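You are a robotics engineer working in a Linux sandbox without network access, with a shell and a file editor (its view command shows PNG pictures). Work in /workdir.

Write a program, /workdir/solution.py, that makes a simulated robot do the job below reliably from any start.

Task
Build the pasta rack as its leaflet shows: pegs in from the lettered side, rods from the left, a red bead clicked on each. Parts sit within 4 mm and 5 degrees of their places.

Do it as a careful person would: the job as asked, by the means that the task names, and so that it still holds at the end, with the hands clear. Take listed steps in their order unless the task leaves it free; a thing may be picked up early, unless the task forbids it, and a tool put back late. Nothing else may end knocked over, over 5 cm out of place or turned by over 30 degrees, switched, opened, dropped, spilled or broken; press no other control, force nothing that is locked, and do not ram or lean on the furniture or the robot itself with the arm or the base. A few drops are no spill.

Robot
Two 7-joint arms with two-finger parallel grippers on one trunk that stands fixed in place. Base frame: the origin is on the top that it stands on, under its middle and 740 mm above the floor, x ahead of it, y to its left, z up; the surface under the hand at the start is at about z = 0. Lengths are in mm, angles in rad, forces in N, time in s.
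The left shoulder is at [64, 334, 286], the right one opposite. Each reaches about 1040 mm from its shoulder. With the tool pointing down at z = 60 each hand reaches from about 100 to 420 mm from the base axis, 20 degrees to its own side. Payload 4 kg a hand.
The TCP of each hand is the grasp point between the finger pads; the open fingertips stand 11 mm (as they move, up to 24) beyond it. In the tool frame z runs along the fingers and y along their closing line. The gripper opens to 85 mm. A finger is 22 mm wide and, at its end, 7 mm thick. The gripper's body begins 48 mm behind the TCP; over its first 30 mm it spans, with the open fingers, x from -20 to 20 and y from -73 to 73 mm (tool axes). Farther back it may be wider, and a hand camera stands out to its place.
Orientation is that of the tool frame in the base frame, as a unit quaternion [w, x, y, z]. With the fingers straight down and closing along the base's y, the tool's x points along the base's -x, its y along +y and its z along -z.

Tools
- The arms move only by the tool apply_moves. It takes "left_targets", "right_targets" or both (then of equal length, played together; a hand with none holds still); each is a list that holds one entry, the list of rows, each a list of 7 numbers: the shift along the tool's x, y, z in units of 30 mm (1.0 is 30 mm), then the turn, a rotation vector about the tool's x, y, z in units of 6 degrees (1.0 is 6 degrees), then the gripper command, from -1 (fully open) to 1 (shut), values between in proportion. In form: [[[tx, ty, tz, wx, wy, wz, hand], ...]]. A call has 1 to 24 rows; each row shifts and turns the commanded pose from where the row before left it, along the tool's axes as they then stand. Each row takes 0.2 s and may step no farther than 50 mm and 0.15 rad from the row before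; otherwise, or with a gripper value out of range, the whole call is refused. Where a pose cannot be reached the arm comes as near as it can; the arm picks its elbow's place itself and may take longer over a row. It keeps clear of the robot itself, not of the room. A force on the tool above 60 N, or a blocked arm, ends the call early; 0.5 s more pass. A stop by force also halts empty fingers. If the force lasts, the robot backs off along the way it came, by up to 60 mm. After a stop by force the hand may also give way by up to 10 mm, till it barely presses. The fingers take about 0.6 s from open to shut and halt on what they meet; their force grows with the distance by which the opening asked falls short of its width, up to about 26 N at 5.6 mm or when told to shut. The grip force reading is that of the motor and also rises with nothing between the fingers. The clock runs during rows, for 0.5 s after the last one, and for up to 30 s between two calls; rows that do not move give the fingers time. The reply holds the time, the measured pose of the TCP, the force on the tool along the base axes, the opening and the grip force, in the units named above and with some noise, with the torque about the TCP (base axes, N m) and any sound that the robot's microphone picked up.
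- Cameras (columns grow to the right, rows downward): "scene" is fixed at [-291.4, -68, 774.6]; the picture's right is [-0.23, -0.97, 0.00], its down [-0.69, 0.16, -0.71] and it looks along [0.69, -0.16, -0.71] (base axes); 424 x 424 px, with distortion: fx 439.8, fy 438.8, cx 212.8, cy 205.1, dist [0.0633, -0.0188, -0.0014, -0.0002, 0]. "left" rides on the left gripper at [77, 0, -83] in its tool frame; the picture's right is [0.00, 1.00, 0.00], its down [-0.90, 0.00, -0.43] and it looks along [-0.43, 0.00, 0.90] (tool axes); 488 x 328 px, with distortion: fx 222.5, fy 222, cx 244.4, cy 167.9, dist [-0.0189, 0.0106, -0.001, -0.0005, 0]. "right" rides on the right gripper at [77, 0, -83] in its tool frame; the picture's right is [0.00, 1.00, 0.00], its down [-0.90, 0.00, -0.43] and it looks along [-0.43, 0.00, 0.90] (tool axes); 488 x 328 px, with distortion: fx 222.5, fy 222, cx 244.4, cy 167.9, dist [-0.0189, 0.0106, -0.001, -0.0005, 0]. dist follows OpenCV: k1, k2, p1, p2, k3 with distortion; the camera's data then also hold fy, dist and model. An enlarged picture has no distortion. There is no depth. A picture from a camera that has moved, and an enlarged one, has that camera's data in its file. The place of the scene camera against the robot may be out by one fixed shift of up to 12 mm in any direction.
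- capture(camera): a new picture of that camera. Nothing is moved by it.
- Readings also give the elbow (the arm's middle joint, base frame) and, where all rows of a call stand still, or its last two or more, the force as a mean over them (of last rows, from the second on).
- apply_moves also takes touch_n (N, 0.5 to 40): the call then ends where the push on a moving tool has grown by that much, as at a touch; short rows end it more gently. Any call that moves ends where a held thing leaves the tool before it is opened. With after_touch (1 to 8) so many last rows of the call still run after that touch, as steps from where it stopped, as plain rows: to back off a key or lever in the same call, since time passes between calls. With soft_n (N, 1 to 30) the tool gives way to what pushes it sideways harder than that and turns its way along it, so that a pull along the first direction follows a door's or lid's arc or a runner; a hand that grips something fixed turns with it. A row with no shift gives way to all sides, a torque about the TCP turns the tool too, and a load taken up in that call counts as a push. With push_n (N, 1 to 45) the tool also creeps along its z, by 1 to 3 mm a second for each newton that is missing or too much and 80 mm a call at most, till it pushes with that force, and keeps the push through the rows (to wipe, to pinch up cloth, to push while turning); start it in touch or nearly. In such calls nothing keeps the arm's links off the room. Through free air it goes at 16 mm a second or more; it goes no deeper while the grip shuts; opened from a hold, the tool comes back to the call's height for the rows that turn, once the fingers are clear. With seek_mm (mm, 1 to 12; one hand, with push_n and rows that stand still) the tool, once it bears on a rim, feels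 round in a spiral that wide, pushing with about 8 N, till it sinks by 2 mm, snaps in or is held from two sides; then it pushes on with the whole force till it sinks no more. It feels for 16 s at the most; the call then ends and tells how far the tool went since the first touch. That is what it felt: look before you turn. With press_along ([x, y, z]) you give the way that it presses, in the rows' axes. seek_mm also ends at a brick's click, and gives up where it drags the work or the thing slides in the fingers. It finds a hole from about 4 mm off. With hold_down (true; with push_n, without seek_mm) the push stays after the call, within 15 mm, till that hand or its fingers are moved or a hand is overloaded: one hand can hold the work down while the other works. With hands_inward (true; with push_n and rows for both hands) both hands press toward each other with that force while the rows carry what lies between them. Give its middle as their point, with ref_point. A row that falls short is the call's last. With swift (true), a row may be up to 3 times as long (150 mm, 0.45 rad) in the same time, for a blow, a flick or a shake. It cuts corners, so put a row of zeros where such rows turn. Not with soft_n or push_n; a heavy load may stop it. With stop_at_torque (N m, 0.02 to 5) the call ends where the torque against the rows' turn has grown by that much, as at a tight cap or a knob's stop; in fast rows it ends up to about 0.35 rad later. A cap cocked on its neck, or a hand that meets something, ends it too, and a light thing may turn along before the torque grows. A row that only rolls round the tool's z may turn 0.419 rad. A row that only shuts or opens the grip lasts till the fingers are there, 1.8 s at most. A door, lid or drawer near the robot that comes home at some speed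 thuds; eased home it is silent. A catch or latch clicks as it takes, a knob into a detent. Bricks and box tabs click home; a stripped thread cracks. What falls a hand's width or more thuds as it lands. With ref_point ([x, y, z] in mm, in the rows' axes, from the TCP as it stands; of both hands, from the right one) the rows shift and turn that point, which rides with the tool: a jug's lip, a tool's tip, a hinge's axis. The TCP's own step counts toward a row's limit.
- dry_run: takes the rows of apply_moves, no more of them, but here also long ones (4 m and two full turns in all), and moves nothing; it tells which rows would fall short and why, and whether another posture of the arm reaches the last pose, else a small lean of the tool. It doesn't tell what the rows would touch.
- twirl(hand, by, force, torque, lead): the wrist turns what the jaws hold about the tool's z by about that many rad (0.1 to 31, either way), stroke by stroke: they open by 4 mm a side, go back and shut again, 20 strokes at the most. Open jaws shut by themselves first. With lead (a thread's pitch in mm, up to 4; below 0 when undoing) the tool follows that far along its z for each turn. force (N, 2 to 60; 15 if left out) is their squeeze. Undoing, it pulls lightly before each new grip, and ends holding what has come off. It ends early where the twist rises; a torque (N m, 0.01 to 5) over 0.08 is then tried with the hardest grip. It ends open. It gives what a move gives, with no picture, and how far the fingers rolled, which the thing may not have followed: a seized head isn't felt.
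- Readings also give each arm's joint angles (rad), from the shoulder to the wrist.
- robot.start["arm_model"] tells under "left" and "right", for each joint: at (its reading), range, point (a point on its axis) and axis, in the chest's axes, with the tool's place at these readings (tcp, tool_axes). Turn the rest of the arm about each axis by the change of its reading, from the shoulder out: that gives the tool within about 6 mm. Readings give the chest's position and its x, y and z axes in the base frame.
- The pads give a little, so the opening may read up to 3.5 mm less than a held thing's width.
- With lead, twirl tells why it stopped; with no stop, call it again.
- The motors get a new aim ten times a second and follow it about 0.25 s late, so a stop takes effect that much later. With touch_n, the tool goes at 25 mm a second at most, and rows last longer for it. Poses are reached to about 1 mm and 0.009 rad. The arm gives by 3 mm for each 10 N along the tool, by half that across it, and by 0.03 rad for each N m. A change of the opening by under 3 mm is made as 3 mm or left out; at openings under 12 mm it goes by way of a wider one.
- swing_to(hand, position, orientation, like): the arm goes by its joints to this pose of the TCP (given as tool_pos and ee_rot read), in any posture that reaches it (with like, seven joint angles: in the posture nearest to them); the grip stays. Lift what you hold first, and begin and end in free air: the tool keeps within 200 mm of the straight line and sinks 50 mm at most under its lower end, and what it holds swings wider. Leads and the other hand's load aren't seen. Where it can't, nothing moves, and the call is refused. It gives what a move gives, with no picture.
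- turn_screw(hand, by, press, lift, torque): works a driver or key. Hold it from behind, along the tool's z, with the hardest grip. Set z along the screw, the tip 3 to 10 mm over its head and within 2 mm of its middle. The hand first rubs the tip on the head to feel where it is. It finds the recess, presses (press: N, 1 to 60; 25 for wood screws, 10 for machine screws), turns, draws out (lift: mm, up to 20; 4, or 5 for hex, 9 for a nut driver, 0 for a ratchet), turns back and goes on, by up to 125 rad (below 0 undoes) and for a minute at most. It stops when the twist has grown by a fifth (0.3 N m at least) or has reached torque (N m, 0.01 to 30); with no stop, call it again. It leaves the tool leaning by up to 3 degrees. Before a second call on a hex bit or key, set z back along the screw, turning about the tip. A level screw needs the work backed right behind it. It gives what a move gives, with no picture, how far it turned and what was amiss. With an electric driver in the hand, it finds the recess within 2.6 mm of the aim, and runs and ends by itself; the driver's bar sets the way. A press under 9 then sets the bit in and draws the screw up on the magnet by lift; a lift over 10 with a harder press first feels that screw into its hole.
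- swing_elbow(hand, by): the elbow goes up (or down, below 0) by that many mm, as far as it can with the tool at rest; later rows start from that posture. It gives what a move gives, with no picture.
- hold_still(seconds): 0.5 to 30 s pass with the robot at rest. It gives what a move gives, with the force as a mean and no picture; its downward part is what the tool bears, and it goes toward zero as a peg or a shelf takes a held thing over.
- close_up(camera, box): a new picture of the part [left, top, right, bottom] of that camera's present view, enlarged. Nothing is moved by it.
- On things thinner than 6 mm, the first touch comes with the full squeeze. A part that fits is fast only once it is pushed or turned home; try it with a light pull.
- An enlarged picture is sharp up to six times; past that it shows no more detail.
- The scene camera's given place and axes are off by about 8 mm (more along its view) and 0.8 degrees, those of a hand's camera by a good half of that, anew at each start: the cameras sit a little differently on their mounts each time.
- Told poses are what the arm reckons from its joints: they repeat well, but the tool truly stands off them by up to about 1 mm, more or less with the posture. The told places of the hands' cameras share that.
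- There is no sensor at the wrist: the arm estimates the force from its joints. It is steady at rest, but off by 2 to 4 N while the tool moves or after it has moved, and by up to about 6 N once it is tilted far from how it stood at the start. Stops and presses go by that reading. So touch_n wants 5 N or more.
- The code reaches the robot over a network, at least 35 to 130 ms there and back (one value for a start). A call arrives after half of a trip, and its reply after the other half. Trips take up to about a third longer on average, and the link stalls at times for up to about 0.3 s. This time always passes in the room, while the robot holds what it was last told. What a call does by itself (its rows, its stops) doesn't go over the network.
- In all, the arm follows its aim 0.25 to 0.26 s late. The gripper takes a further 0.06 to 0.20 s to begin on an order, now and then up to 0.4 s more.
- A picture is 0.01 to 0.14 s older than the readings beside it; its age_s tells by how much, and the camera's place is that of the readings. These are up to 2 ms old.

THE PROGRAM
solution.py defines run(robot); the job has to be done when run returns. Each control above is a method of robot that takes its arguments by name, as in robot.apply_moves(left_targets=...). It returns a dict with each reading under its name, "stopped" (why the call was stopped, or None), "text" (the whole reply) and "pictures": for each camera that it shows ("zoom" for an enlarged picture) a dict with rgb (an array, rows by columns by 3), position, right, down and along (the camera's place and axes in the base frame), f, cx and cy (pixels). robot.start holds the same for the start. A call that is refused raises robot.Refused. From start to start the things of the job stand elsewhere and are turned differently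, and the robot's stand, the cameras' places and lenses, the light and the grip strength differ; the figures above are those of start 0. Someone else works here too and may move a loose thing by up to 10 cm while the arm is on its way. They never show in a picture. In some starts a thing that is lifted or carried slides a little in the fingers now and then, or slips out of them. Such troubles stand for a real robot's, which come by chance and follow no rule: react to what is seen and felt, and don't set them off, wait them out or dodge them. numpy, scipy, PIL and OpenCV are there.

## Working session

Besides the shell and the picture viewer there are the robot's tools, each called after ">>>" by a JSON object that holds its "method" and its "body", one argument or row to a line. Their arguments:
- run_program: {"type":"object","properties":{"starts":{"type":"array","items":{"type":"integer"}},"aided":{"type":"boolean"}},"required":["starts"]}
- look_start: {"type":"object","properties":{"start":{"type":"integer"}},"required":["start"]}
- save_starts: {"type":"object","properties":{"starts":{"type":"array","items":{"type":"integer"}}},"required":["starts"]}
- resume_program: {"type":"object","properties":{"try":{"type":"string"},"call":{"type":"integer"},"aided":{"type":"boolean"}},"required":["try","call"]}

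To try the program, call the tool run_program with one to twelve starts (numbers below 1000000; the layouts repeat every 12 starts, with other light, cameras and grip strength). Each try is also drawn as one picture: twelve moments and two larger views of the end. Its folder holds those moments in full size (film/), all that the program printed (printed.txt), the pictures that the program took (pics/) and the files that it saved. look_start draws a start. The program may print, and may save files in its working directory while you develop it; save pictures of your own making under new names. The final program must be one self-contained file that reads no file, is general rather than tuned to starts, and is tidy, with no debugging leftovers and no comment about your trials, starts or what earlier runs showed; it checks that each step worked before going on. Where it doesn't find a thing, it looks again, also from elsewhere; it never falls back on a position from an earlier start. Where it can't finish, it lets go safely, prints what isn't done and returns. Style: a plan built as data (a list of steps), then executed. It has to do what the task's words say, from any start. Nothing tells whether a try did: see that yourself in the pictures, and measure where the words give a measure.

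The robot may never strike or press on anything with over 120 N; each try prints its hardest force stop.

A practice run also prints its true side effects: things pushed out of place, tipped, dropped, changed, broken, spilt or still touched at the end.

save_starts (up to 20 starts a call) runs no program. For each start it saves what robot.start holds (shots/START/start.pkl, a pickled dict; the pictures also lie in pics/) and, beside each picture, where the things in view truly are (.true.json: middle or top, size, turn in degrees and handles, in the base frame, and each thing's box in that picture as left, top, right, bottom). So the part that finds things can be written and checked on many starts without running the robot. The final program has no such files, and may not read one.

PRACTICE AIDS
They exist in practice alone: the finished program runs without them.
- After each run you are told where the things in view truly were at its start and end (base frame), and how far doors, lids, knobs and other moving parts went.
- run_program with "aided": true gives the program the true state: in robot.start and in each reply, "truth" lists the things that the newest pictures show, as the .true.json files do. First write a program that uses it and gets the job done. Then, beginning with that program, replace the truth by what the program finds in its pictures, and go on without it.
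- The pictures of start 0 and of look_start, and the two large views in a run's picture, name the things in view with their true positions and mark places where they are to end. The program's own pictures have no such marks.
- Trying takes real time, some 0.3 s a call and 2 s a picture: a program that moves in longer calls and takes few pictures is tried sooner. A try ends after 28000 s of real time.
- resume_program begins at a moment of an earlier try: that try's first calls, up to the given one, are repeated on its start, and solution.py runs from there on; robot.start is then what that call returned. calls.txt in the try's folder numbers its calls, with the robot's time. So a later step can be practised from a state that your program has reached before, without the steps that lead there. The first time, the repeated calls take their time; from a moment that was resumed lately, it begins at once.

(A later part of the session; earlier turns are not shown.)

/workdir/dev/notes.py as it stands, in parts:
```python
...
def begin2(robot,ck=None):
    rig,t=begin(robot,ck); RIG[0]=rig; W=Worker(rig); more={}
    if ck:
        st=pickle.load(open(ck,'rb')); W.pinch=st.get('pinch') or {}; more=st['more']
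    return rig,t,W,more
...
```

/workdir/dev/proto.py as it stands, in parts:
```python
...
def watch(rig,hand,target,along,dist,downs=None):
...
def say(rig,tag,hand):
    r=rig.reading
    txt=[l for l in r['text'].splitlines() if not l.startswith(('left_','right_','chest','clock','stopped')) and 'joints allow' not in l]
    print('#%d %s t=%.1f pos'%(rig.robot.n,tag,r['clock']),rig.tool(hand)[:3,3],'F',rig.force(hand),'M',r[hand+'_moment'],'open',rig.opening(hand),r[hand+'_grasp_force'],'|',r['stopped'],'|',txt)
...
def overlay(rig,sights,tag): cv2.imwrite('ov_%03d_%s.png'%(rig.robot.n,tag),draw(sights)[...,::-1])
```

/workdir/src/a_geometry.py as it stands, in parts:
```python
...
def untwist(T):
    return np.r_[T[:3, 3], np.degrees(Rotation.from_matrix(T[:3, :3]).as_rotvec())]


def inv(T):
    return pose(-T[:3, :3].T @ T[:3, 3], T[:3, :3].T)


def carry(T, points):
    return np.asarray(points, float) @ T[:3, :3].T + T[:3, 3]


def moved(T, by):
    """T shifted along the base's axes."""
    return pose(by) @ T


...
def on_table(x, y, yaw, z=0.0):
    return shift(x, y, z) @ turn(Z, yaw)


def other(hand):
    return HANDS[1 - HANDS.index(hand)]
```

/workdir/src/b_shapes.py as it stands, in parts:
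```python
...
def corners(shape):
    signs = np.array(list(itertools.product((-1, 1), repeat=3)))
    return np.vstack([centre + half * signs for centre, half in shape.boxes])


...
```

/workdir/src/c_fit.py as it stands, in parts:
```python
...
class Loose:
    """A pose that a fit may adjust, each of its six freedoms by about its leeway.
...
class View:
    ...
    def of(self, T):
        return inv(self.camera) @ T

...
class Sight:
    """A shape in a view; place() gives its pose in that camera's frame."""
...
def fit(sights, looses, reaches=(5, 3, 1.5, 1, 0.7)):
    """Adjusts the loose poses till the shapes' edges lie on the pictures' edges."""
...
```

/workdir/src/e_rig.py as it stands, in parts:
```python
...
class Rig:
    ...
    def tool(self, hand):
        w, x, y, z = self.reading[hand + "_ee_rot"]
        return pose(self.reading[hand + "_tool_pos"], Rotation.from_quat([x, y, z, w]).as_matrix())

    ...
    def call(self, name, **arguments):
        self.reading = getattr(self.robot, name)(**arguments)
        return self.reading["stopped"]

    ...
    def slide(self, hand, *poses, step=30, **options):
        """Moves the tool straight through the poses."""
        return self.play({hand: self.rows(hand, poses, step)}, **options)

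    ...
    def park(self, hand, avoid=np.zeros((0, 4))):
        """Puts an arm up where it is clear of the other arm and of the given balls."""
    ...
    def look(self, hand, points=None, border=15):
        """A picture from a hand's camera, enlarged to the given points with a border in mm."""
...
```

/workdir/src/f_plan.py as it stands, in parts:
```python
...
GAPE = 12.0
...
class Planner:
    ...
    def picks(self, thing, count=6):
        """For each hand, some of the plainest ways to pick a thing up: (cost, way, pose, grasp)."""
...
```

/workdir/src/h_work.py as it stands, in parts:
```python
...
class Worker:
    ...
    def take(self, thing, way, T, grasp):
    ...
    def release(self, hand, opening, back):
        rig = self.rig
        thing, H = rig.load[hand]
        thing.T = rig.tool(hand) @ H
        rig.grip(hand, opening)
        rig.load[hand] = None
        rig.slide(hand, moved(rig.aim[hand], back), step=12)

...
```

```bash
cd /workdir; cat src/h_work.py dev/proto.py dev/notes.py dev/x5.py dev/x6.py dev/lib.py dev/build.sh dev/p.sh; dev/p.sh 015
```

```text
# ------------------------------------------------------------------ handling the parts

ON_TABLE = (4, 4, 0.3, 0.2, 0.2, 3)
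IN_HAND = (1.5, 0.5, 1.5, 0.5, 3, 0.5)


class Worker:
    """Takes, measures, sets down and fits parts."""

    def __init__(self, rig):
        self.rig, self.planner = rig, Planner(rig)
        self.pinch = {}

    def screens(self, view, thing):
        """What may stand between a camera and a thing."""
        held = {entry[0]: (hand, entry[1]) for hand, entry in self.rig.load.items() if entry}
        screens = []
        for t in self.rig.things:
            T = self.rig.tool(held[t][0]) @ held[t][1] if t in held else t.T
            if t is not thing and np.linalg.norm(T[:3, 3] - thing.T[:3, 3]) < 450 and t.kind in SHAPES:
                screens.append((t.shape, lambda T=T: view.of(T), 1.5 if t in held else -0.3))
        return screens

    def measure(self, view, thing, leeway=ON_TABLE, pivot=None, reaches=(6, 4, 2.5, 1.5, 1, 0.7)):
        """Refines where a thing is from a picture, and tells how well its edges fitted."""
        loose = Loose(thing.T, leeway, pose(thing.middle) if pivot is None else pivot)
        sight = Sight(view, thing.shape, lambda: view.of(loose.T), self.screens(view, thing))
        support = fit([sight], [loose], reaches)
        note("measure", thing.kind, sight, loose)
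        if support > 0.5:
            thing.T = loose.T
        return support

    def measure_held(self, hand, view, reaches=(5, 3, 2, 1.5, 1, 0.7)):
        thing, H = self.rig.load[hand]
        loose = Loose(H, IN_HAND, self.pinch[hand])
        sight = Sight(view, thing.shape, lambda: view.of_held(loose.T))
        support = fit([sight], [loose], reaches)
        note("held", thing.kind, sight, loose)
        if support > 0.5:
            self.rig.load[hand] = thing, loose.T
        return support

    def trimmed(self, view, T):
        """The aim that brings the tool, as its camera reckons it, to T."""
        return T @ inv(view.tool) @ self.rig.aim[view.hand]

    def take(self, thing, way, T, grasp):
        rig, hand = self.rig, way.hand
        thing.T = T
        rig.grip(hand, grasp.width + GAPE)
        rig.travel(way)
        rig.call("hold_still", seconds=0.5)
        view = rig.look(hand, carry(thing.T, corners(thing.shape)))
        if self.measure(view, thing) < 0.5:
            raise Trouble("the %s is not where it was" % thing.kind)
        at = self.trimmed(view, thing.T @ grasp.G)
        back = unit(way.poses[0][:3, 3] - way.poses[1][:3, 3])
        rig.slide(hand, moved(at, 45 * back), step=20)
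        if rig.slide(hand, at, step=5, touch_n=12):
            rig.slide(hand, moved(at, 60 * back))
            raise Trouble("the fingers met something on their way to the %s" % thing.kind)
        held = inv(thing.T @ grasp.G @ inv(at) @ rig.aim[hand]) @ thing.T
        rig.grip(hand, 0)
        note("grip", rig, hand)
        rig.load[hand], self.pinch[hand] = (thing, held), shift(z=tip_reach(grasp.width) - 9)
        rig.slide(hand, moved(at, 12 * Z), step=6)
        rig.slide(hand, moved(at, 70 * Z), step=15)
        note("lifted", rig, hand)
        self.measure_held(hand, rig.look(hand, carry(rig.tool(hand) @ held, corners(thing.shape))))

    def release(self, hand, opening, back):
        rig = self.rig
        thing, H = rig.load[hand]
        thing.T = rig.tool(hand) @ H
        rig.grip(hand, opening)
        rig.load[hand] = None
        rig.slide(hand, moved(rig.aim[hand], back), step=12)

    def put(self, hand, spot, grasp):
        rig = self.rig
        thing, H = rig.load[hand]
        way = self.planner.put_way(hand, thing, spot, grasp._replace(G=inv(H)))
        if not way:
            raise Trouble("no way to set the %s down" % thing.kind)
        rig.travel(way)
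        rig.slide(hand, moved(way.poses[1], 10 * Z), step=15)
        rig.slide(hand, moved(way.poses[1], -0.5 * Z), step=2.5, touch_n=8)
        note("put", rig, hand)
        self.release(hand, grasp.width + GAPE, 70 * Z)
        thing.T = spot
        self.measure(rig.look(hand, carry(thing.T, corners(thing.shape))), thing)

import pickle,time
np.set_printoptions(precision=2, suppress=True, linewidth=170)
def lying(kind,x,y,yaw):
    # truth convention: z axis of the part lies along (sin yaw, -cos yaw)
    d=np.array([np.sin(np.radians(yaw)),-np.cos(np.radians(yaw)),0])
    mid,z={'post':(115,9),'peg':((PEG_SHANK-PEG_HEAD)/2,8),'rod':((ROD_SHAFT-ROD_HEAD)/2,19)}[kind]
    return Thing(kind,facing(np.array([x,y,z])-d*mid,d,Z))
def start10(rig):
    t=[Thing('foot',on_table(283.5,57.5,-93.8)),lying('post',521,-237,92+90*0),lying('post',460,-289,92),Thing('bar',on_table(393,-183,2)),Thing('bar',on_table(334,-255,-6)),
       lying('peg',249,-380,85),lying('peg',324,-465,108)]+[lying('rod',x,392.4,0) for x in (257,303,349,395,441)]+[Thing('bead',on_table(x,y,0)) for x,y in [(257,-128),(88,-181),(146,-208),(142,-350),(133,-302)]]
    for p in t[1:3]:
        m=p.middle; p.T=moved(turn(Z,-90)@moved(p.T,-m),m)
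    t.append(Thing('leaflet',on_table(615,80,0),Shape().bulk((0,0,133),(200,470,266))))
    t.append(Thing('rest',on_table(349,401,0),Shape().bulk((0,0,7),(220,174,14))))
    rig.things=t; rig.walls=[(X,740),(-Y,720)]; rig.edges=[(-X,55),(Y,750)]
    rig.mounts['left'].pivot=twist(np.array([1.64,0.88,15.63,0.17,-0.35,-0.16]))
    rig.mounts['right'].pivot=twist(np.array([3.98,-0.74,-2.97,-0.36,0.15,-0.23]))
    return t
def watch(rig,hand,target,along,dist,downs=None):
    ways=[]
    sp=rig.space(hand,load=rig.load[hand],partner=rig.body(other(hand)))
    for d in downs or [X,-X,Y,-Y]:
        if np.linalg.norm(np.cross(unit(d),unit(along)))<.3: continue
        w=rig.way(hand,[rig.viewpoint(hand,np.array(target,float),along,dist,np.array(d,float))],sp)
        if w: ways.append(w)
    if not ways: print('no view',target,along); return False
    rig.travel(min(ways,key=lambda w:w.cost)); rig.call('hold_still',seconds=.5); return True
def vdump(v):
    d=dict(v.__dict__); d['mount']=v.mount.T; d.pop('slack'); return d

def packed(r):
    r=dict(r)
    if r.get('pictures'): r['pictures']={k:dict(p,rgb=cv2.imencode('.png',np.asarray(p['rgb']),[cv2.IMWRITE_PNG_COMPRESSION,1])[1].tobytes()) for k,p in r['pictures'].items()}
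    return r
def unpacked(r):
    if isinstance(r,dict) and r.get('pictures'): r['pictures']={k:dict(p,rgb=cv2.imdecode(np.frombuffer(p['rgb'],np.uint8),1)) for k,p in r['pictures'].items()}
    return r
class Counted:
    def __init__(s,robot,n=0):
        s.r=robot; s.n=n; s.start=robot.start; s.Refused=robot.Refused; s.f=None
        if not hasattr(robot,'offline'): s.f=open('tape.pkl','wb'); pickle.dump(packed(robot.start),s.f)
    def __getattr__(s,name):
        f=getattr(s.r,name)
        def g(**k):
            s.n+=1
            try: r=f(**k)
            except s.Refused as e:
                if s.f: pickle.dump((name,k,str(e)),s.f); s.f.flush()
                raise
            if s.f: pickle.dump((name,k,packed(r)),s.f); s.f.flush()
            return r
        return g
class Tape:
    offline=True
    class Refused(Exception): pass
    def __init__(s,run):
        import glob
        s.f=open(glob.glob('/workdir/runs/%s*/tape.pkl'%run)[0],'rb'); s.start=unpacked(pickle.load(s.f))
    def __getattr__(s,name):
        def g(**k):
            n,kk,r=pickle.load(s.f); assert n==name,(n,name)
            if isinstance(r,str): raise s.Refused(r)
            return unpacked(r)
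        return g
def say(rig,tag,hand):
    r=rig.reading
    txt=[l for l in r['text'].splitlines() if not l.startswith(('left_','right_','chest','clock','stopped')) and 'joints allow' not in l]
    print('#%d %s t=%.1f pos'%(rig.robot.n,tag,r['clock']),rig.tool(hand)[:3,3],'F',rig.force(hand),'M',r[hand+'_moment'],'open',rig.opening(hand),r[hand+'_grasp_force'],'|',r['stopped'],'|',txt)
def save(rig,tag,**more):
    st=dict(start=rig.robot.start,things=[(t.kind,t.T) for t in rig.things],aim=rig.aim,asked=rig.asked,
            load={h:l and (rig.things.index(l[0]),l[1]) for h,l in rig.load.items()},n=rig.robot.n,more=more,reading={k:v for k,v in rig.reading.items() if k!='pictures'})
    pickle.dump(st,open('ck_%s.pkl'%tag,'wb')); print('CHECKPOINT',tag,rig.robot.n)
def begin(robot,ck=None):
    robot=Counted(robot)
    if ck:
        st=pickle.load(open(ck,'rb')); robot.start=st['start']; robot.n=st['n']
    rig=Rig(robot); t=start10(rig)
    if ck:
        for a,(k,T) in zip(t,st['things']): a.T=T
        rig.aim,rig.asked,rig.reading=st['aim'],st['asked'],st['reading']
        rig.load={h:l and (t[l[0]],l[1]) for h,l in st['load'].items()}
    return rig,t
def draw(sights,sc=2,gamma=1):
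    v=sights[0].view
    im=cv2.resize((255*(v.rgb/255.)**gamma).astype(np.uint8),None,fx=sc,fy=sc,interpolation=cv2.INTER_CUBIC)
    for s in sights:
        p,_,_=s.outline()
        for u in v.pixels(carry(s.place(),p)): cv2.circle(im,tuple(int(a) for a in ((u+.5)*sc-.5)*16),16,(0,255,0),-1,cv2.LINE_AA,4)
        if hasattr(s,'target'):
            for u,e in zip(s.target,s.errors()):
                if abs(e)>1: cv2.circle(im,tuple(int(a) for a in ((u+.5)*sc-.5)*16),16,(255,0,255),-1,cv2.LINE_AA,4)
    return im

def overlay(rig,sights,tag): cv2.imwrite('ov_%03d_%s.png'%(rig.robot.n,tag),draw(sights)[...,::-1])


RIG=[None]
def note(tag,a,b,c=None):
    rig=RIG[0]
    if isinstance(b,Sight):
        if rig: overlay(rig,[b],tag+'_'+a)
        print('#%d %s %s sup %.2f n %d'%(rig.robot.n if rig else 0,tag,a,b.support,b.count),c.d,c.doubt)
    elif c is not None: print('#%d'%a.robot.n,tag,b,a.joints(b),'->',c,a.tool(b)[:3,3],a.arms[b].tool(c[None])[0,:3,3])
    else: say(a,tag,b)
def save(rig,tag,W=None,**more):
    st=dict(start=rig.robot.start,things=[(t.kind,t.T) for t in rig.things],aim=rig.aim,asked=rig.asked,pinch=W and W.pinch,
            load={h:l and (rig.things.index(l[0]),l[1]) for h,l in rig.load.items()},n=rig.robot.n,more=more,reading={k:v for k,v in rig.reading.items() if k!='pictures'})
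    pickle.dump(st,open('ck_%s.pkl'%tag,'wb')); print('CHECKPOINT',tag,rig.robot.n)
def begin2(robot,ck=None):
    rig,t=begin(robot,ck); RIG[0]=rig; W=Worker(rig); more={}
    if ck:
        st=pickle.load(open(ck,'rb')); W.pinch=st.get('pinch') or {}; more=st['more']
    return rig,t,W,more
def fetch(W,step,thing,rack,hands=HANDS):
    rig=W.rig; foot=rack[0]; P=W.planner
    d=P.direct(step,foot.T,thing,rack,hands)
    if not d:
        pick,T,grasp,spot=P.staging(step,foot.T,thing,rack,[site(foot.T)],hands); print('staging',pick.hand,grasp.tilt,untwist(spot))
        W.take(thing,pick,T,grasp); W.put(pick.hand,spot,grasp)
        d=P.direct(step,foot.T,thing,rack,hands)
    _,pick,T,grasp,seat=d; print('direct',step.name,pick.hand,grasp.tilt,grasp.G[:3,3],untwist(inv(foot.T@step.seat)@seat))
    W.take(thing,pick,T,grasp)
    return pick.hand,grasp,inv(foot.T)@seat
def approach(W,step,hand,grasp,rel,rack):
    rig=W.rig; g=grasp._replace(G=inv(rig.load[hand][1]))
    way=W.planner.fit_way(step,hand,g,rack[0].T@rel,rig.things,rack,rig.fixed(hand)); rig.travel(way)
def in_foot(W,step,thing,rack):
    rig=W.rig; foot=rack[0]; hand,grasp,rel=fetch(W,step,thing,rack); approach(W,step,hand,grasp,rel,rack)
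    way=lambda: foot.T[:3,:3]@step.way
    goal=lambda h: moved(foot.T@rel,-(step.depth+h)*way())@inv(rig.load[hand][1])
    rig.slide(hand,goal(STANDOFF[step.kind]),step=10)
    sx=step.seat[0,3]; pts=[(sx+a,b,c) for a in (-30,30) for b in (-50,35) for c in (18,80)]
    v=rig.look(hand,carry(foot.T,pts)); W.measure(v,foot,(2,2,.2,.1,.1,1)); W.measure_held(hand,v)
    T=W.trimmed(v,goal(3)); rig.slide(hand,T,step=5)
    if step.kind=='post': rig.slide(hand,moved(T,42*way()),step=3,touch_n=10); say(rig,'in',hand)
    else:
        save(rig,step.name.replace(' ',''),W,rel=rel,hand=hand)
        for d in (10,25,45,58):
            rig.slide(hand,moved(T,d*way()),step=3,touch_n=7); say(rig,'in %d'%d,hand)
            v=rig.look(hand,carry(foot.T,pts)); W.measure(v,foot,(2,2,.2,.1,.1,1))
    print('in foot',untwist(inv(foot.T@rel)@rig.look(hand).tool@rig.load[hand][1]))
    W.release(hand,grasp.width+GAPE/2,-45*rig.aim[hand][:3,2]); rig.look(hand,carry(foot.T,pts)); thing.T=foot.T@rel; rack.append(thing)
def run(robot):
    rig,t,W,_=begin2(robot); foot=t[0]; S=leaflet_steps(); rack=[foot]
    for st,th in zip(S[:4],(t[1],t[2],t[5],t[6])):
        in_foot(W,st,th,rack); save(rig,'done'+st.name.replace(' ',''),W)
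def bar_on(W,step,thing,post,rack,peek):
    rig=W.rig; foot=rack[0]; hand,grasp,rel=fetch(W,step,thing,rack)
    if peek:
        T=facing((420,-150,480),-Z,-X)
        rig.travel(rig.way(hand,[T],rig.space(hand,load=rig.load[hand]))); rig.busy.add(hand)
        c=(rig.tool(hand)@rig.load[hand][1])[:3,3]; out=[]
        for al in [(0,.3,1),(-.3,.1,1),(.3,0,1),(0,-.3,1),(.6,.6,1),(0,1,.8)]:
            try:
                if watch(rig,other(hand),c,al,190): out.append((rig.tool(hand)@rig.load[hand][1],vdump(rig.look(other(hand),c[None],30))))
            except Trouble as e: print(e)
            if len(out)==3: break
        pickle.dump(out,open('mortise.pkl','wb')); rig.busy.clear()
    approach(W,step,hand,grasp,rel,rack)
    top=lambda: post.T@shift(z=POST_LENGTH)
    seat=lambda: pose(top()[:3,3],(foot.T@rel)[:3,:3])
    goal=lambda h: moved(seat(),h*Z)@inv(rig.load[hand][1])
    side=foot.T[:3,0]*np.sign(step.seat[0,3])
    rig.slide(hand,moved(goal(15),35*side),step=10)
    v=rig.look(hand,carry(top(),[(0,0,0),(0,0,-40)]),35); W.measure(v,post,(3,3,.3,.5,.5,1),top())
    W.measure_held(hand,rig.look(hand,carry(rig.tool(hand)@rig.load[hand][1],corners(thing.shape))))
    T=W.trimmed(v,goal(4)); rig.slide(hand,moved(T,8*Z),T,step=6); save(rig,step.name.replace(' ',''),W,rel=rel,hand=hand)
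    rig.slide(hand,moved(T,-36*Z),step=2.5,touch_n=8); say(rig,'in',hand)
    print('bar on post',untwist(inv(seat())@rig.look(hand).tool@rig.load[hand][1]))
    W.release(hand,grasp.width+GAPE,-70*rig.aim[hand][:3,2]); rack.append(thing)
    W.measure(rig.look(hand,carry(thing.T,corners(thing.shape))),thing,(2,2,1,1,1,2)); print('bar in foot',untwist(inv(foot.T)@thing.T))
def run(robot):
    rig,t,W,_=begin2(robot,'/workdir/runs/014_start10/ck_donerightpeg.pkl'); foot=t[0]; S=leaflet_steps(); rack=[foot,t[1],t[2],t[5],t[6]]
    bar_on(W,S[4],t[3],t[1],rack,True); save(rig,'bar1',W)
    bar_on(W,S[5],t[4],t[2],rack,False); save(rig,'bars',W)
import glob,pickle,sys,time,json
for _f in sorted(glob.glob('/workdir/src/*.py')): exec(compile(open(_f).read(),_f,'exec'))
np.set_printoptions(precision=2, suppress=True, linewidth=170)
def draw(sights,sc=2,gamma=1):
    v=sights[0].view
    im=cv2.resize((255*(v.rgb/255.)**gamma).astype(np.uint8),None,fx=sc,fy=sc,interpolation=cv2.INTER_CUBIC)
    for s in sights:
        p,_,_=s.outline()
        for u in v.pixels(carry(s.place(),p)): cv2.circle(im,tuple(int(a) for a in ((u+.5)*sc-.5)*16),16,(0,255,0),-1,cv2.LINE_AA,4)
        if hasattr(s,'target'):
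            for u,e in zip(s.target,s.errors()):
                if abs(e)>1: cv2.circle(im,tuple(int(a) for a in ((u+.5)*sc-.5)*16),16,(255,0,255),-1,cv2.LINE_AA,4)
    return im
def mont(ims,cols,out='/tmp/m.png'):
    h=max(i.shape[0] for i in ims);w=max(i.shape[1] for i in ims)
    m=np.zeros((h*(-(-len(ims)//cols)),w*cols,3),np.uint8)
    for k,i in enumerate(ims): m[k//cols*h:k//cols*h+i.shape[0],k%cols*w:k%cols*w+i.shape[1]]=i if i.ndim==3 else i[...,None]
    cv2.imwrite(out,m[...,::-1])
def dimfit(sights,looses,make,dims,names,reaches=(2,1,1,.7,.7),sig=3):
    """joint fit of poses and dimensions (dev only)"""
    dims=np.array(dims,float)
    for reach in reaches:
        for s in sights: s.shape=make(dims)[s.key]
        fit(sights,looses,(reach,))
        for s in sights: s.match(reach)
        free=[(l,k) for l in looses for k in range(6) if l.leeway[k]>0]
        err=lambda: np.concatenate([s.errors() for s in sights]); e=err(); J=[]
        for l,k in free:
            l.d[k]+=.01;J.append((err()-e)/.01);l.d[k]-=.01
        for k in range(len(dims)):
            d=dims.copy();d[k]+=.002;new=make(d);col=[]
            for s in sights:
                eye=inv(s.place())[:3,3]
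                P=np.vstack([new[s.key].marks[:,:3],new[s.key].outline(eye)[0]])
                if not len(s.points): continue
                from scipy.spatial import cKDTree
                idx=cKDTree(P).query(s.points)[1]; old=s.points; e0=s.errors(); ok=np.linalg.norm(P[idx]-old,axis=1)<.01
                s.points=P[idx]; col.append((s.errors()-e0)/.002*ok); s.points=old
            J.append(np.concatenate(col))
        J=np.array(J).T; lee=np.r_[[l.leeway[k] for l,k in free],[sig]*len(dims)]; now=np.r_[[l.d[k] for l,k in free],np.zeros(len(dims))]
        sc=np.concatenate([np.full(len(s.points),s.scale) for s in sights]);tr=np.concatenate([s.trust for s in sights]); st=np.zeros(len(lee))
        for sh in (1,.6,.4,.3,.25):
            w=tr/(1.5+.6*sc)**2/(1+((e+J@st)/np.maximum(sh*reach*sc,.6))**2)**2
            H=J.T@(J*w[:,None])+np.diag(lee**-2); st=-np.linalg.solve(H,J.T@(w*e)+now/lee**2)
        for (l,k),c in zip(free,st): l.d[k]+=c
        dims+=st[len(free):]
    for s in sights: s.shape=make(dims)[s.key]
    print('support',fit(sights,looses,(.7,)))
    for n,d,s in zip(names,dims,np.sqrt(np.diag(np.linalg.inv(H)))[len(free):]): print('  %s %.2f +- %.2f'%(n,d,s))
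    return dims
def vload(d):
    v=View.__new__(View); v.__dict__.update(d); v.mount=Loose(d['mount'],[0]*6); v.slack=Loose(np.eye(4),(0.3,0.3,0.3,.06,.06,.06)); return v
#!/bin/bash
# build.sh [extra files]: joins the sources into solution.py
cd /workdir; cat src/*.py "$@" > solution.py; python3 -m py_compile solution.py
#!/bin/bash
# p.sh [run] : printed text of a run, shortened
d=${1:+$(ls -d /workdir/runs/$1*)}; d=${d:-$(ls -d /workdir/runs/* | tail -1)}
sed -e 's/the force on the tool changed by as much as was asked.*got/TOUCH/; s/stopped in row/row/; s/ (\(right\|left\) hand)//; s/  */ /g' $d/printed.txt | cut -c1-${W:-170}
direct left cross bar left 0 [ 0. 0. 39.36] [ 0. 0. 0. -0. 0. 180.]
#155 astray right [ 0.68 0. -0.12 1.5 -1.19 -1.2 1.14] -> [ 0.8 0. 0. 1.5 -1.18 -1.2 1.14] [ 541.4 -216.8 845.8] [ 541.77 -216.17 845.67]
#161 measure bar sup 1.00 n 145 [-0.08 -0.97 0.03 -0.01 -0. -0.31] [0.16 1.03 0.29 0.2 0.2 0.13]
#164 grip t=248.7 pos [ 392.2 -183.8 39.6] F [-0.6 1.6 0.5] M [-0.14, 0.16, 0.07] open 27.9 44.8 | None | []
#166 lifted t=251.2 pos [ 392.4 -183.4 109. ] F [-0.6 -1.1 -2.3] M [0.13, -0.08, -0.11] open 27.9 43.8 | None | []
#167 held bar sup 1.00 n 54 [ 0. -0.08 -0.01 -0.02 -0.04 0.03] [1.5 0.24 0.92 0.49 1.03 0.23]
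Traceback (most recent call last):
 File "solution.py", line 1442, in run
 bar_on(W,S[4],t[3],t[1],rack,True); save(rig,'bar1',W)
 ~~~~~~^^^^^^^^^^^^^^^^^^^^^^^^^^^^
 File "solution.py", line 1419, in bar_on
 rig.travel(rig.way(hand,[T],rig.space(hand,load=rig.load[hand]))); rig.busy.add(hand)
 ~~~~~~~~~~^^^^^^^^^^^^^^^^^^^^^^^^^^^^^^^^^^^^^^^^^^^^^^^^^^^^^^^
 File "solution.py", line 874, in travel
 hand, partner = way.hand, other(way.hand)
 ^^^^^^^^
AttributeError: 'NoneType' object has no attribute 'hand'
```

View /workdir/runs/015_start10/film.png

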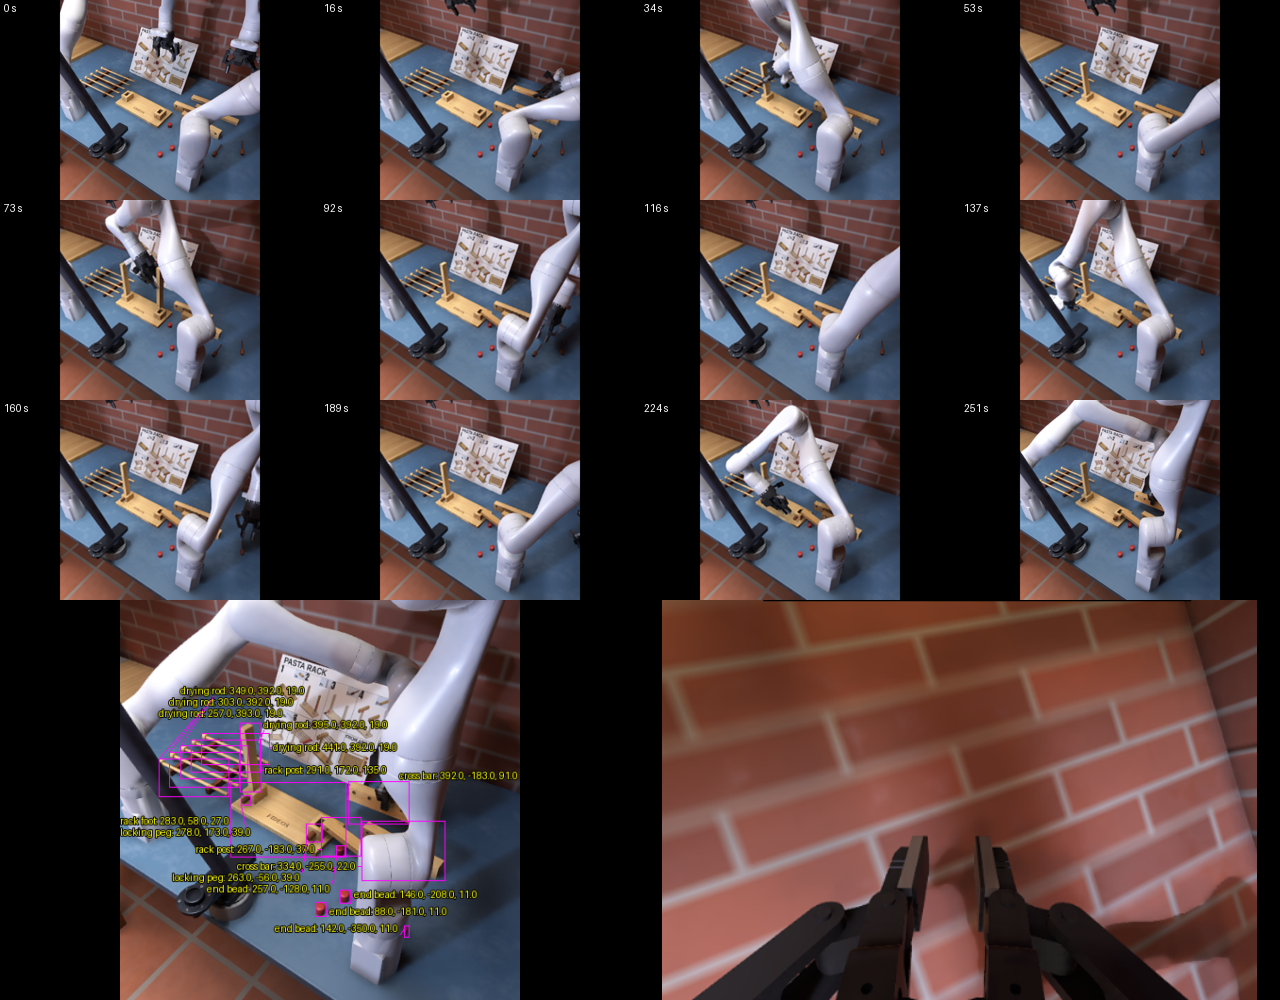

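View /workdir/runs/014_start10/film.png

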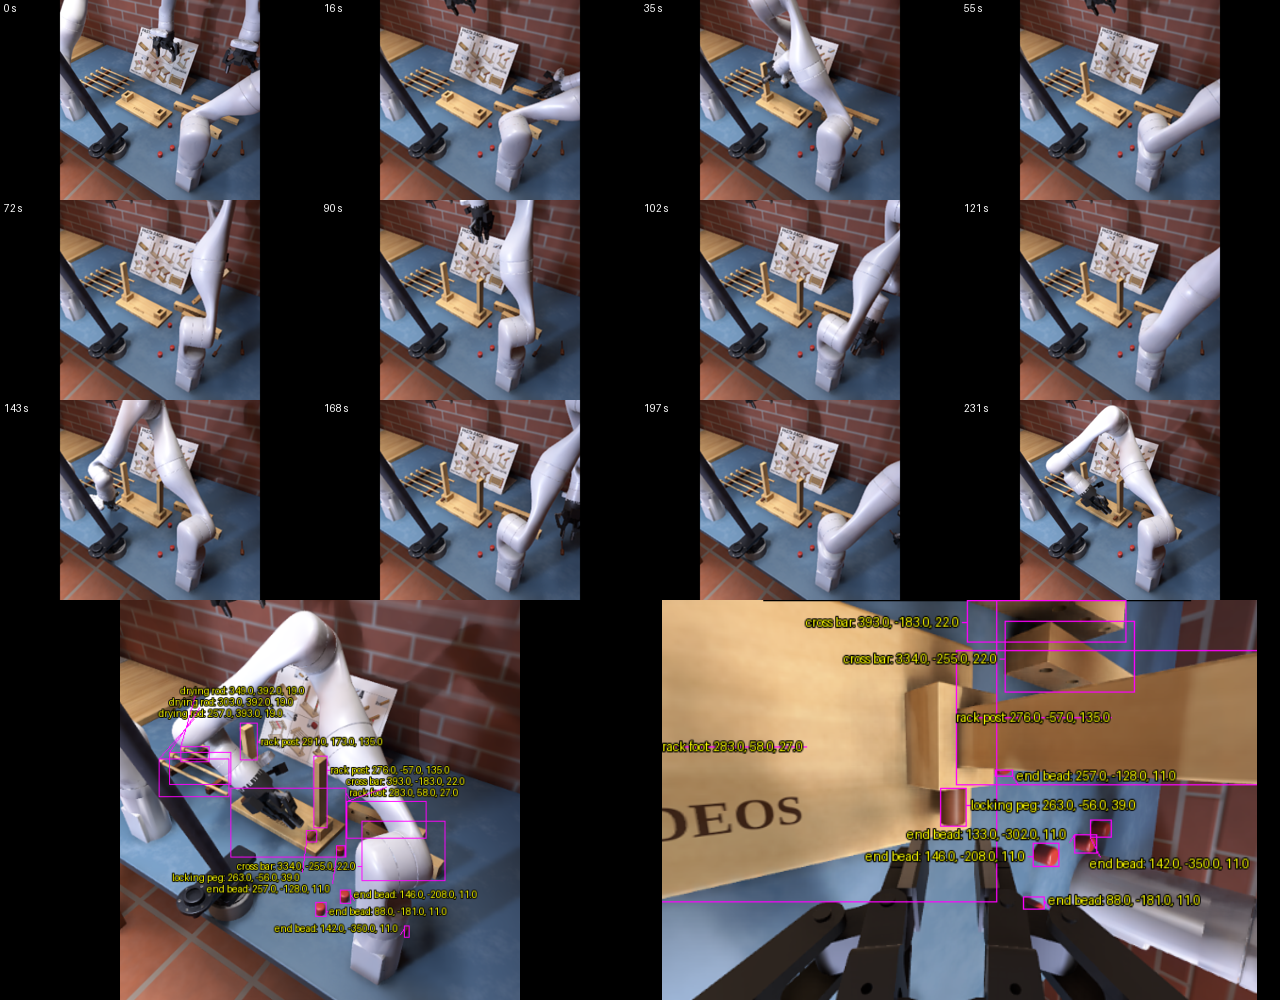

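```bash
cd /workdir; dev/p.sh 014 | head -70; sed -n 40,70p runs/014_start10/calls.txt | tr '\n' ';'; echo; sed -n 40,70p runs/015_start10/calls.txt | tr '\n' ';'; cat dev/mont.py
```

```text
direct left post right 48 [ 16.7 0. 139.15] [0. 0. 0. 0. 0. 0.]
#4 measure post sup 1.00 n 154 [ 0.81 0.02 0.02 -0. 0. -0.12] [0.15 0.97 0.3 0.2 0.2 0.14]
#7 grip t=11.1 pos [ 522.5 -261.1 25.6] F [ 0.3 1.2 -2.9] M [0.3, -0.06, -0.02] open 30.0 44.7 | None | []
#9 lifted t=13.8 pos [ 522.4 -261.3 95.6] F [ 0.4 -0.3 -4.4] M [0.45, 0.15, -0.08] open 30.0 45.0 | None | []
#10 held post sup 1.00 n 84 [ 0.02 0.03 0.28 -0.09 0.2 0.07] [1.38 0.3 1.29 0.38 0.85 0.4 ]
#14 refused right [ 1.72 -0.37 1.41 2.06 0.99 -0.03 1.76] -> [ 1.62 0.01 1.02 2.11 1.42 -0.37 1.77] [ 601.1 -197. 448.4] [438.75 68.37 408.91]
#19 measure foot sup 0.78 n 132 [-0.96 -1.25 -0.05 -0.02 -0. 0.03] [0.83 0.25 0.19 0.09 0.1 0.4 ]
#19 held post sup 1.00 n 48 [-0.08 0.11 -0.28 -0.08 0.12 0.07] [1.4 0.41 1.28 0.38 0.83 0.4 ]
#21 in t=35.4 pos [289.4 156.1 159.7] F [-1.6 0.9 -1.8] M [-0.01, -0.04, -0.21] open 30.0 44.8 | row 15: TOUCH | []
in foot [-0.42 0.08 0.11 -0.24 0.1 0.18]
CHECKPOINT doneleftpost 25
direct right post right 48 [ 16.7 0. 139.15] [ 0. 0. 0. -0. 0. 180.]
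#33 measure post sup 1.00 n 154 [ 0.16 -0.61 0. -0.01 -0. -0.44] [0.15 0.97 0.3 0.2 0.2 0.13]
#36 grip t=61.0 pos [ 460.9 -313.7 25.6] F [ 0. 2. -1.4] M [0.06, 0.12, -0.04] open 30.0 44.7 | None | []
#38 lifted t=63.8 pos [ 460.3 -313.8 95.8] F [-0.2 1.4 -4.1] M [0.11, 0.02, -0.24] open 30.0 44.8 | None | []
#39 held post sup 1.00 n 84 [ 0.1 0.03 0.38 0.05 0.01 -0.05] [1.38 0.3 1.29 0.38 0.84 0.4 ]
#40 astray left [ 0.19 -0.01 0.19 1.51 0.01 1.2 2.47] -> [0. 0. 0. 1.5 0.01 1.2 2.47] [506.2 331.8 449.1] [506.08 331.41 448.95]
#45 measure foot sup 0.77 n 122 [ 0.53 1.47 -0.02 0. 0. 0.07] [0.81 0.25 0.19 0.1 0.1 0.4 ]
#45 held post sup 0.91 n 48 [ 0. 0.05 -0.11 -0.05 0.08 0.06] [1.41 0.4 1.27 0.38 0.83 0.4 ]
#47 in t=81.2 pos [275.9 -40.2 160.2] F [-0.1 -1.2 1. ] M [0.08, 0.02, -0.08] open 30.0 45.0 | row 15: TOUCH | []
in foot [ 0.37 0.2 0.34 -0.06 -0.14 0. ]
CHECKPOINT donerightpost 51
staging right 38 [ 271.41 -591.34 8. -113.44 -25.15 -113.44]
#57 measure peg sup 0.93 n 172 [ 1.63 -0.6 -0.12 -0.01 -0.06 0.17] [0.41 0.11 0.28 0.2 0.19 0.24]
#60 grip t=101.2 pos [ 227.6 -377.5 27.6] F [ 0.6 1.4 -1.8] M [0.03, 0.19, 0.29] open 15.6 45.4 | None | []
#62 lifted t=103.7 pos [ 227.9 -377.7 97.8] F [ 1.6 1.3 -2.5] M [0.17, 0.4, 0.13] open 15.6 45.3 | None | []
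#63 held peg sup 0.97 n 129 [ 0.01 0.14 0.22 -0.13 0.04 -0.14] [0.71 0.21 0.92 0.42 0.63 0.35]
#66 put t=109.5 pos [ 265.6 -594.1 27.4] F [1.6 0.5 1.6] M [-0.11, 0.04, -0.02] open 15.6 44.8 | None | []
#69 measure peg sup 0.96 n 160 [ 1.47 -0.49 -0.06 0.01 -0.01 -0.07] [0.43 0.21 0.29 0.2 0.2 0.24]
direct left peg right 15 [ 20.04 0. -22.37] [ 0. 0. 0. -0. -0. 20.]
#75 measure peg sup 0.98 n 155 [-1.1 -0.01 -0.03 0. -0. 0.08] [0.34 0.18 0.29 0.2 0.19 0.25]
#78 grip t=127.8 pos [ 251.4 -601.4 28.6] F [-1. 0.6 0.3] M [-0.11, 0.1, -0.07] open 15.6 45.1 | None | []
#80 lifted t=130.5 pos [ 251. -600.7 99.3] F [-0.9 -0.3 -0.9] M [-0.04, -0.17, -0.16] open 15.6 45.1 | None | []
#81 held peg sup 1.00 n 95 [-0.2 0.31 0.5 -0.11 0.03 -0.28] [0.77 0.26 1.07 0.48 0.5 0.31]
#87 measure foot sup 1.00 n 11 [-0.26 -0.54 -0.01 -0. -0. 0.15] [1.52 1.03 0.2 0.1 0.1 0.79]
#87 held peg sup 0.99 n 86 [ 0.05 -0.13 0.16 0.04 -0.06 0.09] [1.03 0.29 1.14 0.48 0.54 0.35]
CHECKPOINT leftpeg 88
#89 in 10 t=146.2 pos [193.7 171.5 58.6] F [ 0.1 -0.4 -1.3] M [0.05, 0.21, -0.08] open 15.6 45.2 | None | []
#90 measure foot sup 0.42 n 12 [ 2.07 -0.15 0.02 0.01 0. -0.69] [1.22 2. 0.2 0.1 0.1 0.85]
#91 in 25 t=148.0 pos [208.2 170.2 58.1] F [-0.1 -0.2 -1.3] M [0.15, 0.12, 0.13] open 15.6 44.8 | None | []
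#92 measure foot sup 0.76 n 34 [ 2.07 0.36 0.02 0.01 0. -0.59] [0.98 0.85 0.2 0.1 0.1 0.62]
#93 in 45 t=150.3 pos [228. 168.8 58.5] F [-0.1 0.6 -1.2] M [0.09, -0.1, -0.18] open 15.6 44.9 | None | []
#94 measure foot sup 0.61 n 68 [ 0.66 -0.22 0.01 0. 0. -0.2 ] [0.89 0.63 0.2 0.1 0.1 0.49]
#95 in 58 t=152.1 pos [240. 168. 58.3] F [-2.1 2.2 -2.3] M [-0.02, -0.01, 0.01] open 15.6 44.4 | None | []
#96 measure foot sup 0.65 n 70 [-0.42 -0.03 -0. -0. -0. 0.02] [0.86 0.56 0.2 0.1 0.1 0.49]
in foot [ 0.11 1.16 -4.13 1.01 -0.76 0.25]
CHECKPOINT doneleftpeg 100
staging right 27 [ 409.96 -506.15 8. -98.86 -44.01 -98.86]
#106 measure peg sup 0.97 n 171 [ 1.14 -0.77 -0.1 0.01 -0.04 -0.05] [0.31 0.14 0.28 0.2 0.19 0.25]
#109 grip t=173.8 pos [ 301.9 -472.8 27.2] F [ 1.7 -0.2 -0.7] M [-0.03, 0.27, 0.08] open 15.6 44.9 | None | []
#111 lifted t=176.5 pos [ 301.9 -472.4 97.7] F [ 1.3 0.1 -1.3] M [-0.12, 0.15, 0.0] open 15.6 44.8 | None | []
#112 held peg sup 0.98 n 136 [-0.87 0.05 -0.26 -0.18 -0.25 -0.34] [0.62 0.22 0.82 0.46 0.89 0.31]
#115 put t=182.0 pos [ 404.8 -511.9 27.2] F [ 1.6 -0.2 0. ] M [-0.01, 0.2, -0.06] open 15.6 45.0 | None | []
#118 measure peg sup 0.96 n 172 [ 1.12 0.54 -0.15 0.04 -0.04 0.07] [0.2 0.21 0.28 0.2 0.2 0.27]
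direct right peg right 15 [ 20.16 0. -22.4 ] [ 0. 0. 0. 0. 0. -40.]
#123 measure peg sup 0.88 n 163 [-0.12 -0.05 -0.02 0. -0. -0.09] [0.16 0.17 0.29 0.2 0.2 0.28]
#126 grip t=198.1 pos [ 394.8 -521.7 27. ] F [ 0.2 -0.2 -0.8] M [0.05, 0.16, -0.06] open 15.6 44.8 | None | []
#128 lifted t=200.6 pos [ 395. -522. 97.7] F [-1.5 -0.3 -1.3] M [0.01, -0.1, -0.17] open 15.6 44.7 | None | []
#129 held peg sup 0.98 n 136 [ 0.21 0.21 -0.19 -0.08 -0.08 0.22] [0.52 0.24 0.83 0.48 1.42 0.31]
#138 measure foot sup 0.85 n 116 [-1.26 -0.03 -0.01 0.01 -0.01 0.2 ] [0.66 0.34 0.19 0.1 0.1 0.35]
#138 held peg sup 1.00 n 86 [ 0.2 -0.02 0.16 0.01 -0.21 -0.03] [0.8 0.27 1.44 0.48 2.34 0.32]
CHECKPOINT rightpeg 139
#140 in 10 t=221.6 pos [178.8 -37.2 53.6] F [-1.3 -1.9 0.2] M [0.03, -0.02, 0.05] open 15.6 45.1 | None | []
#141 measure foot sup 0.84 n 93 [-0.23 0.11 -0.02 0.01 -0.01 0.18] [0.7 0.29 0.19 0.1 0.1 0.37]
#142 in 25 t=223.7 pos [193.1 -38.6 53.1] F [-0.3 -1.4 0.1] M [0.03, 0.01, 0.03] open 15.6 44.4 | None | []
#143 measure foot sup 0.90 n 89 [ 0.04 0.48 -0.02 0.01 -0. 0.02] [0.63 0.27 0.19 0.1 0.1 0.35]
#144 in 45 t=225.9 pos [213.9 -40. 53.5] F [ 0.1 -1.8 0.8] M [0.13, 0.0, -0.05] open 15.6 44.7 | None | []
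#145 measure foot sup 0.99 n 104 [ 0.14 -0.23 -0.04 0.01 -0. -0.09] [0.98 0.29 0.19 0.09 0.1 0.49]
#146 in 58 t=227.8 pos [226.2 -40.6 53.5] F [-2.4 -1.1 0.8] M [0.16, 0.11, -0.16] open 15.6 44.6 | None | []
#147 measure foot sup 0.99 n 111 [ 0.33 -0.16 -0.01 -0. -0.01 -0.07] [0.95 0.3 0.19 0.09 0.1 0.48]
40 68.7 s swing_to;41 71.8 s swing_to;42 74.8 s swing_to;43 76.1 s apply_moves;44 76.2 s close_up;45 77.4 s apply_moves;46 81.2 s apply_moves;47 81.4 s capture;48 82.6 s apply_moves;49 84.1 s apply_moves;50 84.2 s close_up;51 87.3 s apply_moves;52 90.2 s swing_to;53 92.7 s swing_to;54 95.2 s swing_to;55 96.3 s hold_still;56 96.4 s close_up;57 97.5 s apply_moves;58 100.0 s apply_moves;59 101.2 s apply_moves;60 102.3 s apply_moves;61 103.7 s apply_moves;62 103.9 s close_up;63 106.2 s swing_to;64 107.9 s apply_moves;65 109.5 s apply_moves;66 110.6 s apply_moves;67 112.4 s apply_moves;68 112.5 s close_up;69 113.8 s apply_moves;70 116.4 s swing_to;
40 66.8 s swing_to;41 69.8 s swing_to;42 72.9 s swing_to;43 74.2 s apply_moves;44 74.3 s close_up;45 75.4 s apply_moves;46 76.9 s apply_moves;47 77.0 s capture;48 78.6 s apply_moves;49 80.2 s apply_moves;50 80.3 s close_up;51 83.5 s apply_moves;52 85.6 s swing_to;53 88.2 s swing_to;54 90.4 s swing_to;55 91.6 s hold_still;56 91.7 s close_up;57 92.8 s apply_moves;58 95.3 s apply_moves;59 96.5 s apply_moves;60 97.5 s apply_moves;61 99.0 s apply_moves;62 99.2 s close_up;63 101.5 s swing_to;64 103.2 s apply_moves;65 104.8 s apply_moves;66 105.8 s apply_moves;67 107.7 s apply_moves;68 107.8 s close_up;69 109.1 s apply_moves;70 111.7 s swing_to;import sys,numpy as np
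from PIL import Image
# mont.py out cols flip scale files...
out,cols,flip,sc=sys.argv[1],int(sys.argv[2]),int(sys.argv[3]),float(sys.argv[4])
ims=[Image.open(f).convert('RGB') for f in sys.argv[5:]]
if flip: ims=[i.rotate(180) for i in ims]
ims=[i.resize((int(i.width*sc),int(i.height*sc)),Image.LANCZOS) for i in ims]
w=max(i.width for i in ims);h=max(i.height for i in ims)
m=Image.new('RGB',(w*cols,h*((len(ims)+cols-1)//cols)))
for k,i in enumerate(ims): m.paste(i,(k%cols*w,k//cols*h))
m.save(out)
```

```bash
cd /workdir; cat > dev/x7.py <<'EOF'
def run(robot):
    rig,t,W,_=begin2(robot); foot=t[0]; P=W.planner
    ps=P.picks(foot); print([(round(c,2),w.hand,g.tilt,g.G[:3,3]) for c,w,T,g in ps])
    c,way,T,g=[p for p in ps if p[3].tilt==0][0]; hand=way.hand
    W.take(foot,way,T,g); say(rig,'up',hand)
    pts=lambda: carry(rig.tool(hand)@rig.load[hand][1],corners(foot.shape))
    H0=rig.load[hand][1]
    rig.call('hold_still',seconds=1); say(rig,'still',hand)
    c=rig.tool(hand)@H0
    if watch(rig,other(hand),c[:3,3],(.5,0,-.6),420):
        v=rig.look(other(hand),pts()); L=Loose(c,(3,3,3,3,3,3),rig.tool(hand)); s=Sight(v,foot.shape,lambda:v.of(L.T)); print('sup',fit([s],[L],(20,14,10,6,4,2,1)),L.d,untwist(L.T)); overlay(rig,[s],'sag')
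        rig.park(other(hand))
    new=on_table(310,90,-93.8+50,70)
    rig.slide(hand,new@inv(H0),step=15); say(rig,'moved',hand)
    rig.slide(hand,moved(new,-55*Z)@inv(H0),step=10); rig.slide(hand,moved(new,-70.5*Z)@inv(H0),step=2.5,touch_n=12); say(rig,'down',hand)
    W.release(hand,g.width+GAPE,70*Z); print(untwist(foot.T)); rig.park(hand)
EOF
dev/build.sh dev/proto.py dev/notes.py dev/x7.py
```

```text
(no output)
```

>>> {"method": "run_program", "body": {
  "starts": [10]
}}

```text
start 10: the program ran to its end; ended at 55 s after 28 calls; force stops 0; side effects: none; picture: runs/016_start10/film.png
truly, at the start (base frame, mm): rack foot middle [283.0, 58.0, 27.0], turned -94.0 degrees; rack post middle [521.0, -237.0, 9.0], turned 92.0 degrees; cross bar middle [393.0, -183.0, 22.0], turned 2.0 degrees; locking peg middle [249.0, -380.0, 8.0], turned -95.0 degrees; rack post middle [460.0, -289.0, 9.0], turned 92.0 degrees; cross bar middle [334.0, -255.0, 22.0], turned -6.0 degrees; locking peg middle [324.0, -465.0, 8.0], turned -72.0 degrees; drying rod middle [257.0, 393.0, 19.0], turned 0.0 degrees; drying rod middle [303.0, 392.0, 19.0], turned 0.0 degrees; drying rod middle [349.0, 392.0, 19.0], turned 0.0 degrees; drying rod middle [395.0, 392.0, 19.0], turned 0.0 degrees; drying rod middle [441.0, 392.0, 19.0], turned 0.0 degrees; end bead middle [257.0, -128.0, 11.0], turned -57.0 degrees; end bead middle [88.0, -181.0, 11.0], turned -26.0 degrees; end bead middle [146.0, -208.0, 11.0], turned -114.0 degrees; end bead middle [142.0, -350.0, 11.0], turned -123.0 degrees
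truly, at the end (base frame, mm): rack foot middle [310.0, 89.0, 27.0], turned -44.0 degrees; rack post middle [521.0, -237.0, 9.0], turned 92.0 degrees; cross bar middle [393.0, -183.0, 22.0], turned 2.0 degrees; locking peg middle [249.0, -380.0, 8.0], turned -95.0 degrees; rack post middle [460.0, -289.0, 9.0], turned 92.0 degrees; cross bar middle [334.0, -255.0, 22.0], turned -6.0 degrees; locking peg middle [324.0, -465.0, 8.0], turned -72.0 degrees; drying rod middle [257.0, 393.0, 19.0], turned 0.0 degrees; drying rod middle [303.0, 392.0, 19.0], turned 0.0 degrees; drying rod middle [349.0, 392.0, 19.0], turned 0.0 degrees; drying rod middle [395.0, 392.0, 19.0], turned 0.0 degrees; drying rod middle [441.0, 392.0, 19.0], turned 0.0 degrees; end bead middle [257.0, -128.0, 11.0], turned -57.0 degrees; end bead middle [88.0, -181.0, 11.0], turned -26.0 degrees; end bead middle [146.0, -208.0, 11.0], turned -114.0 degrees; end bead middle [142.0, -350.0, 11.0], turned -123.0 degrees
[(np.float64(1.38), 'left', 0, array([115.  ,   0.  ,  44.85])), (np.float64(1.62), 'right', 0, array([-115.  ,    0.  ,   44.85])), (np.float64(1.78), 'left', 15, array([115.  ,   2.13,  46.95])), (np.float64(1.83), 'left', 0, array([115.  ,   0.  ,  44.85])), (np.float64(1.85), 'left', 15, array([115.  ,  -2.13,  46.95])), (np.float64(1.88), 'right', 0, array([115.  ,   0.  ,  44.85])), (np.float64(1.94), 'right', 0, array([-115.  ,    0.  ,   44.85])), (np.float64(1.99), 'right', 15, array([-115.  ,   -2.13,   46.95])), (np.float64(2.18), 'right', 0, array([115.  ,   0.  ,  44.85])), (np.float64(2.21), 'left', 15, array([115.  ,  -2.13,  46.95])), (np.float64(2.21), 'left', 15, array([115.  ,   2.13,  46.95])), (np.float64(2.37), 'right', 15, array([-115.  ,   -2.13,   46.95]))]
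#4 measure foot sup 0.97 n 341 [-0.17  0.17 -0.18  0.04 -0.15 -0.02] [0.16 0.14 0.23 0.14 0.16 0.09]
#7 grip t=10.2 pos [275.8 -57.   44.6] F [-1.1  0.1  3.4] M [0.55, 0.2, 0.17] open 42.0 45.5 | None | []
#9 lifted t=12.9 pos [275.4 -57.3 114.8] F [ 2.2  0.1 -6.3] M [-0.55, 0.28, -0.05] open 42.0 44.7 | None | []
#10 held foot sup 0.98 n 178 [ 0.21 -0.17  0.37  0.37  0.43 -0.07] [0.19 0.16 0.32 0.34 0.31 0.21]
#10 up t=12.9 pos [275.4 -57.3 114.8] F [ 2.2  0.1 -6.3] M [-0.55, 0.28, -0.05] open 42.0 44.7 | None | []
#11 still t=14.7 pos [275.5 -57.3 114.6] F [ 2.1  0.4 -6.2] M [-0.56, 0.27, -0.05] open 42.0 44.3 | None | []
sup 0.7922019362449646 [ 0.07 -0.3   0.55 -0.15 -0.76 -0.11] [282.71  56.92  68.41   0.25  -0.61 -93.48]
#22 astray right [-0.33 -0.31 -2.68  0.89 -0.16  1.22 -2.79] -> [-0.4  -0.3  -2.8   0.9  -0.1   1.2  -2.81] [-455.2   19.3  580.2] [-455.18   19.52  579.52]
#23 moved t=45.2 pos [393.2  10.6 114.8] F [ 0.4  0.3 -5.7] M [-0.63, -0.47, -0.04] open 42.0 45.2 | None | []
#25 down t=49.1 pos [393.2  10.   44.7] F [ 0.5  0.1 -4.1] M [-0.42, -0.34, 0.05] open 42.0 44.9 | None | []
[310.02  89.42  -0.29  -0.05   0.15 -43.77]
```

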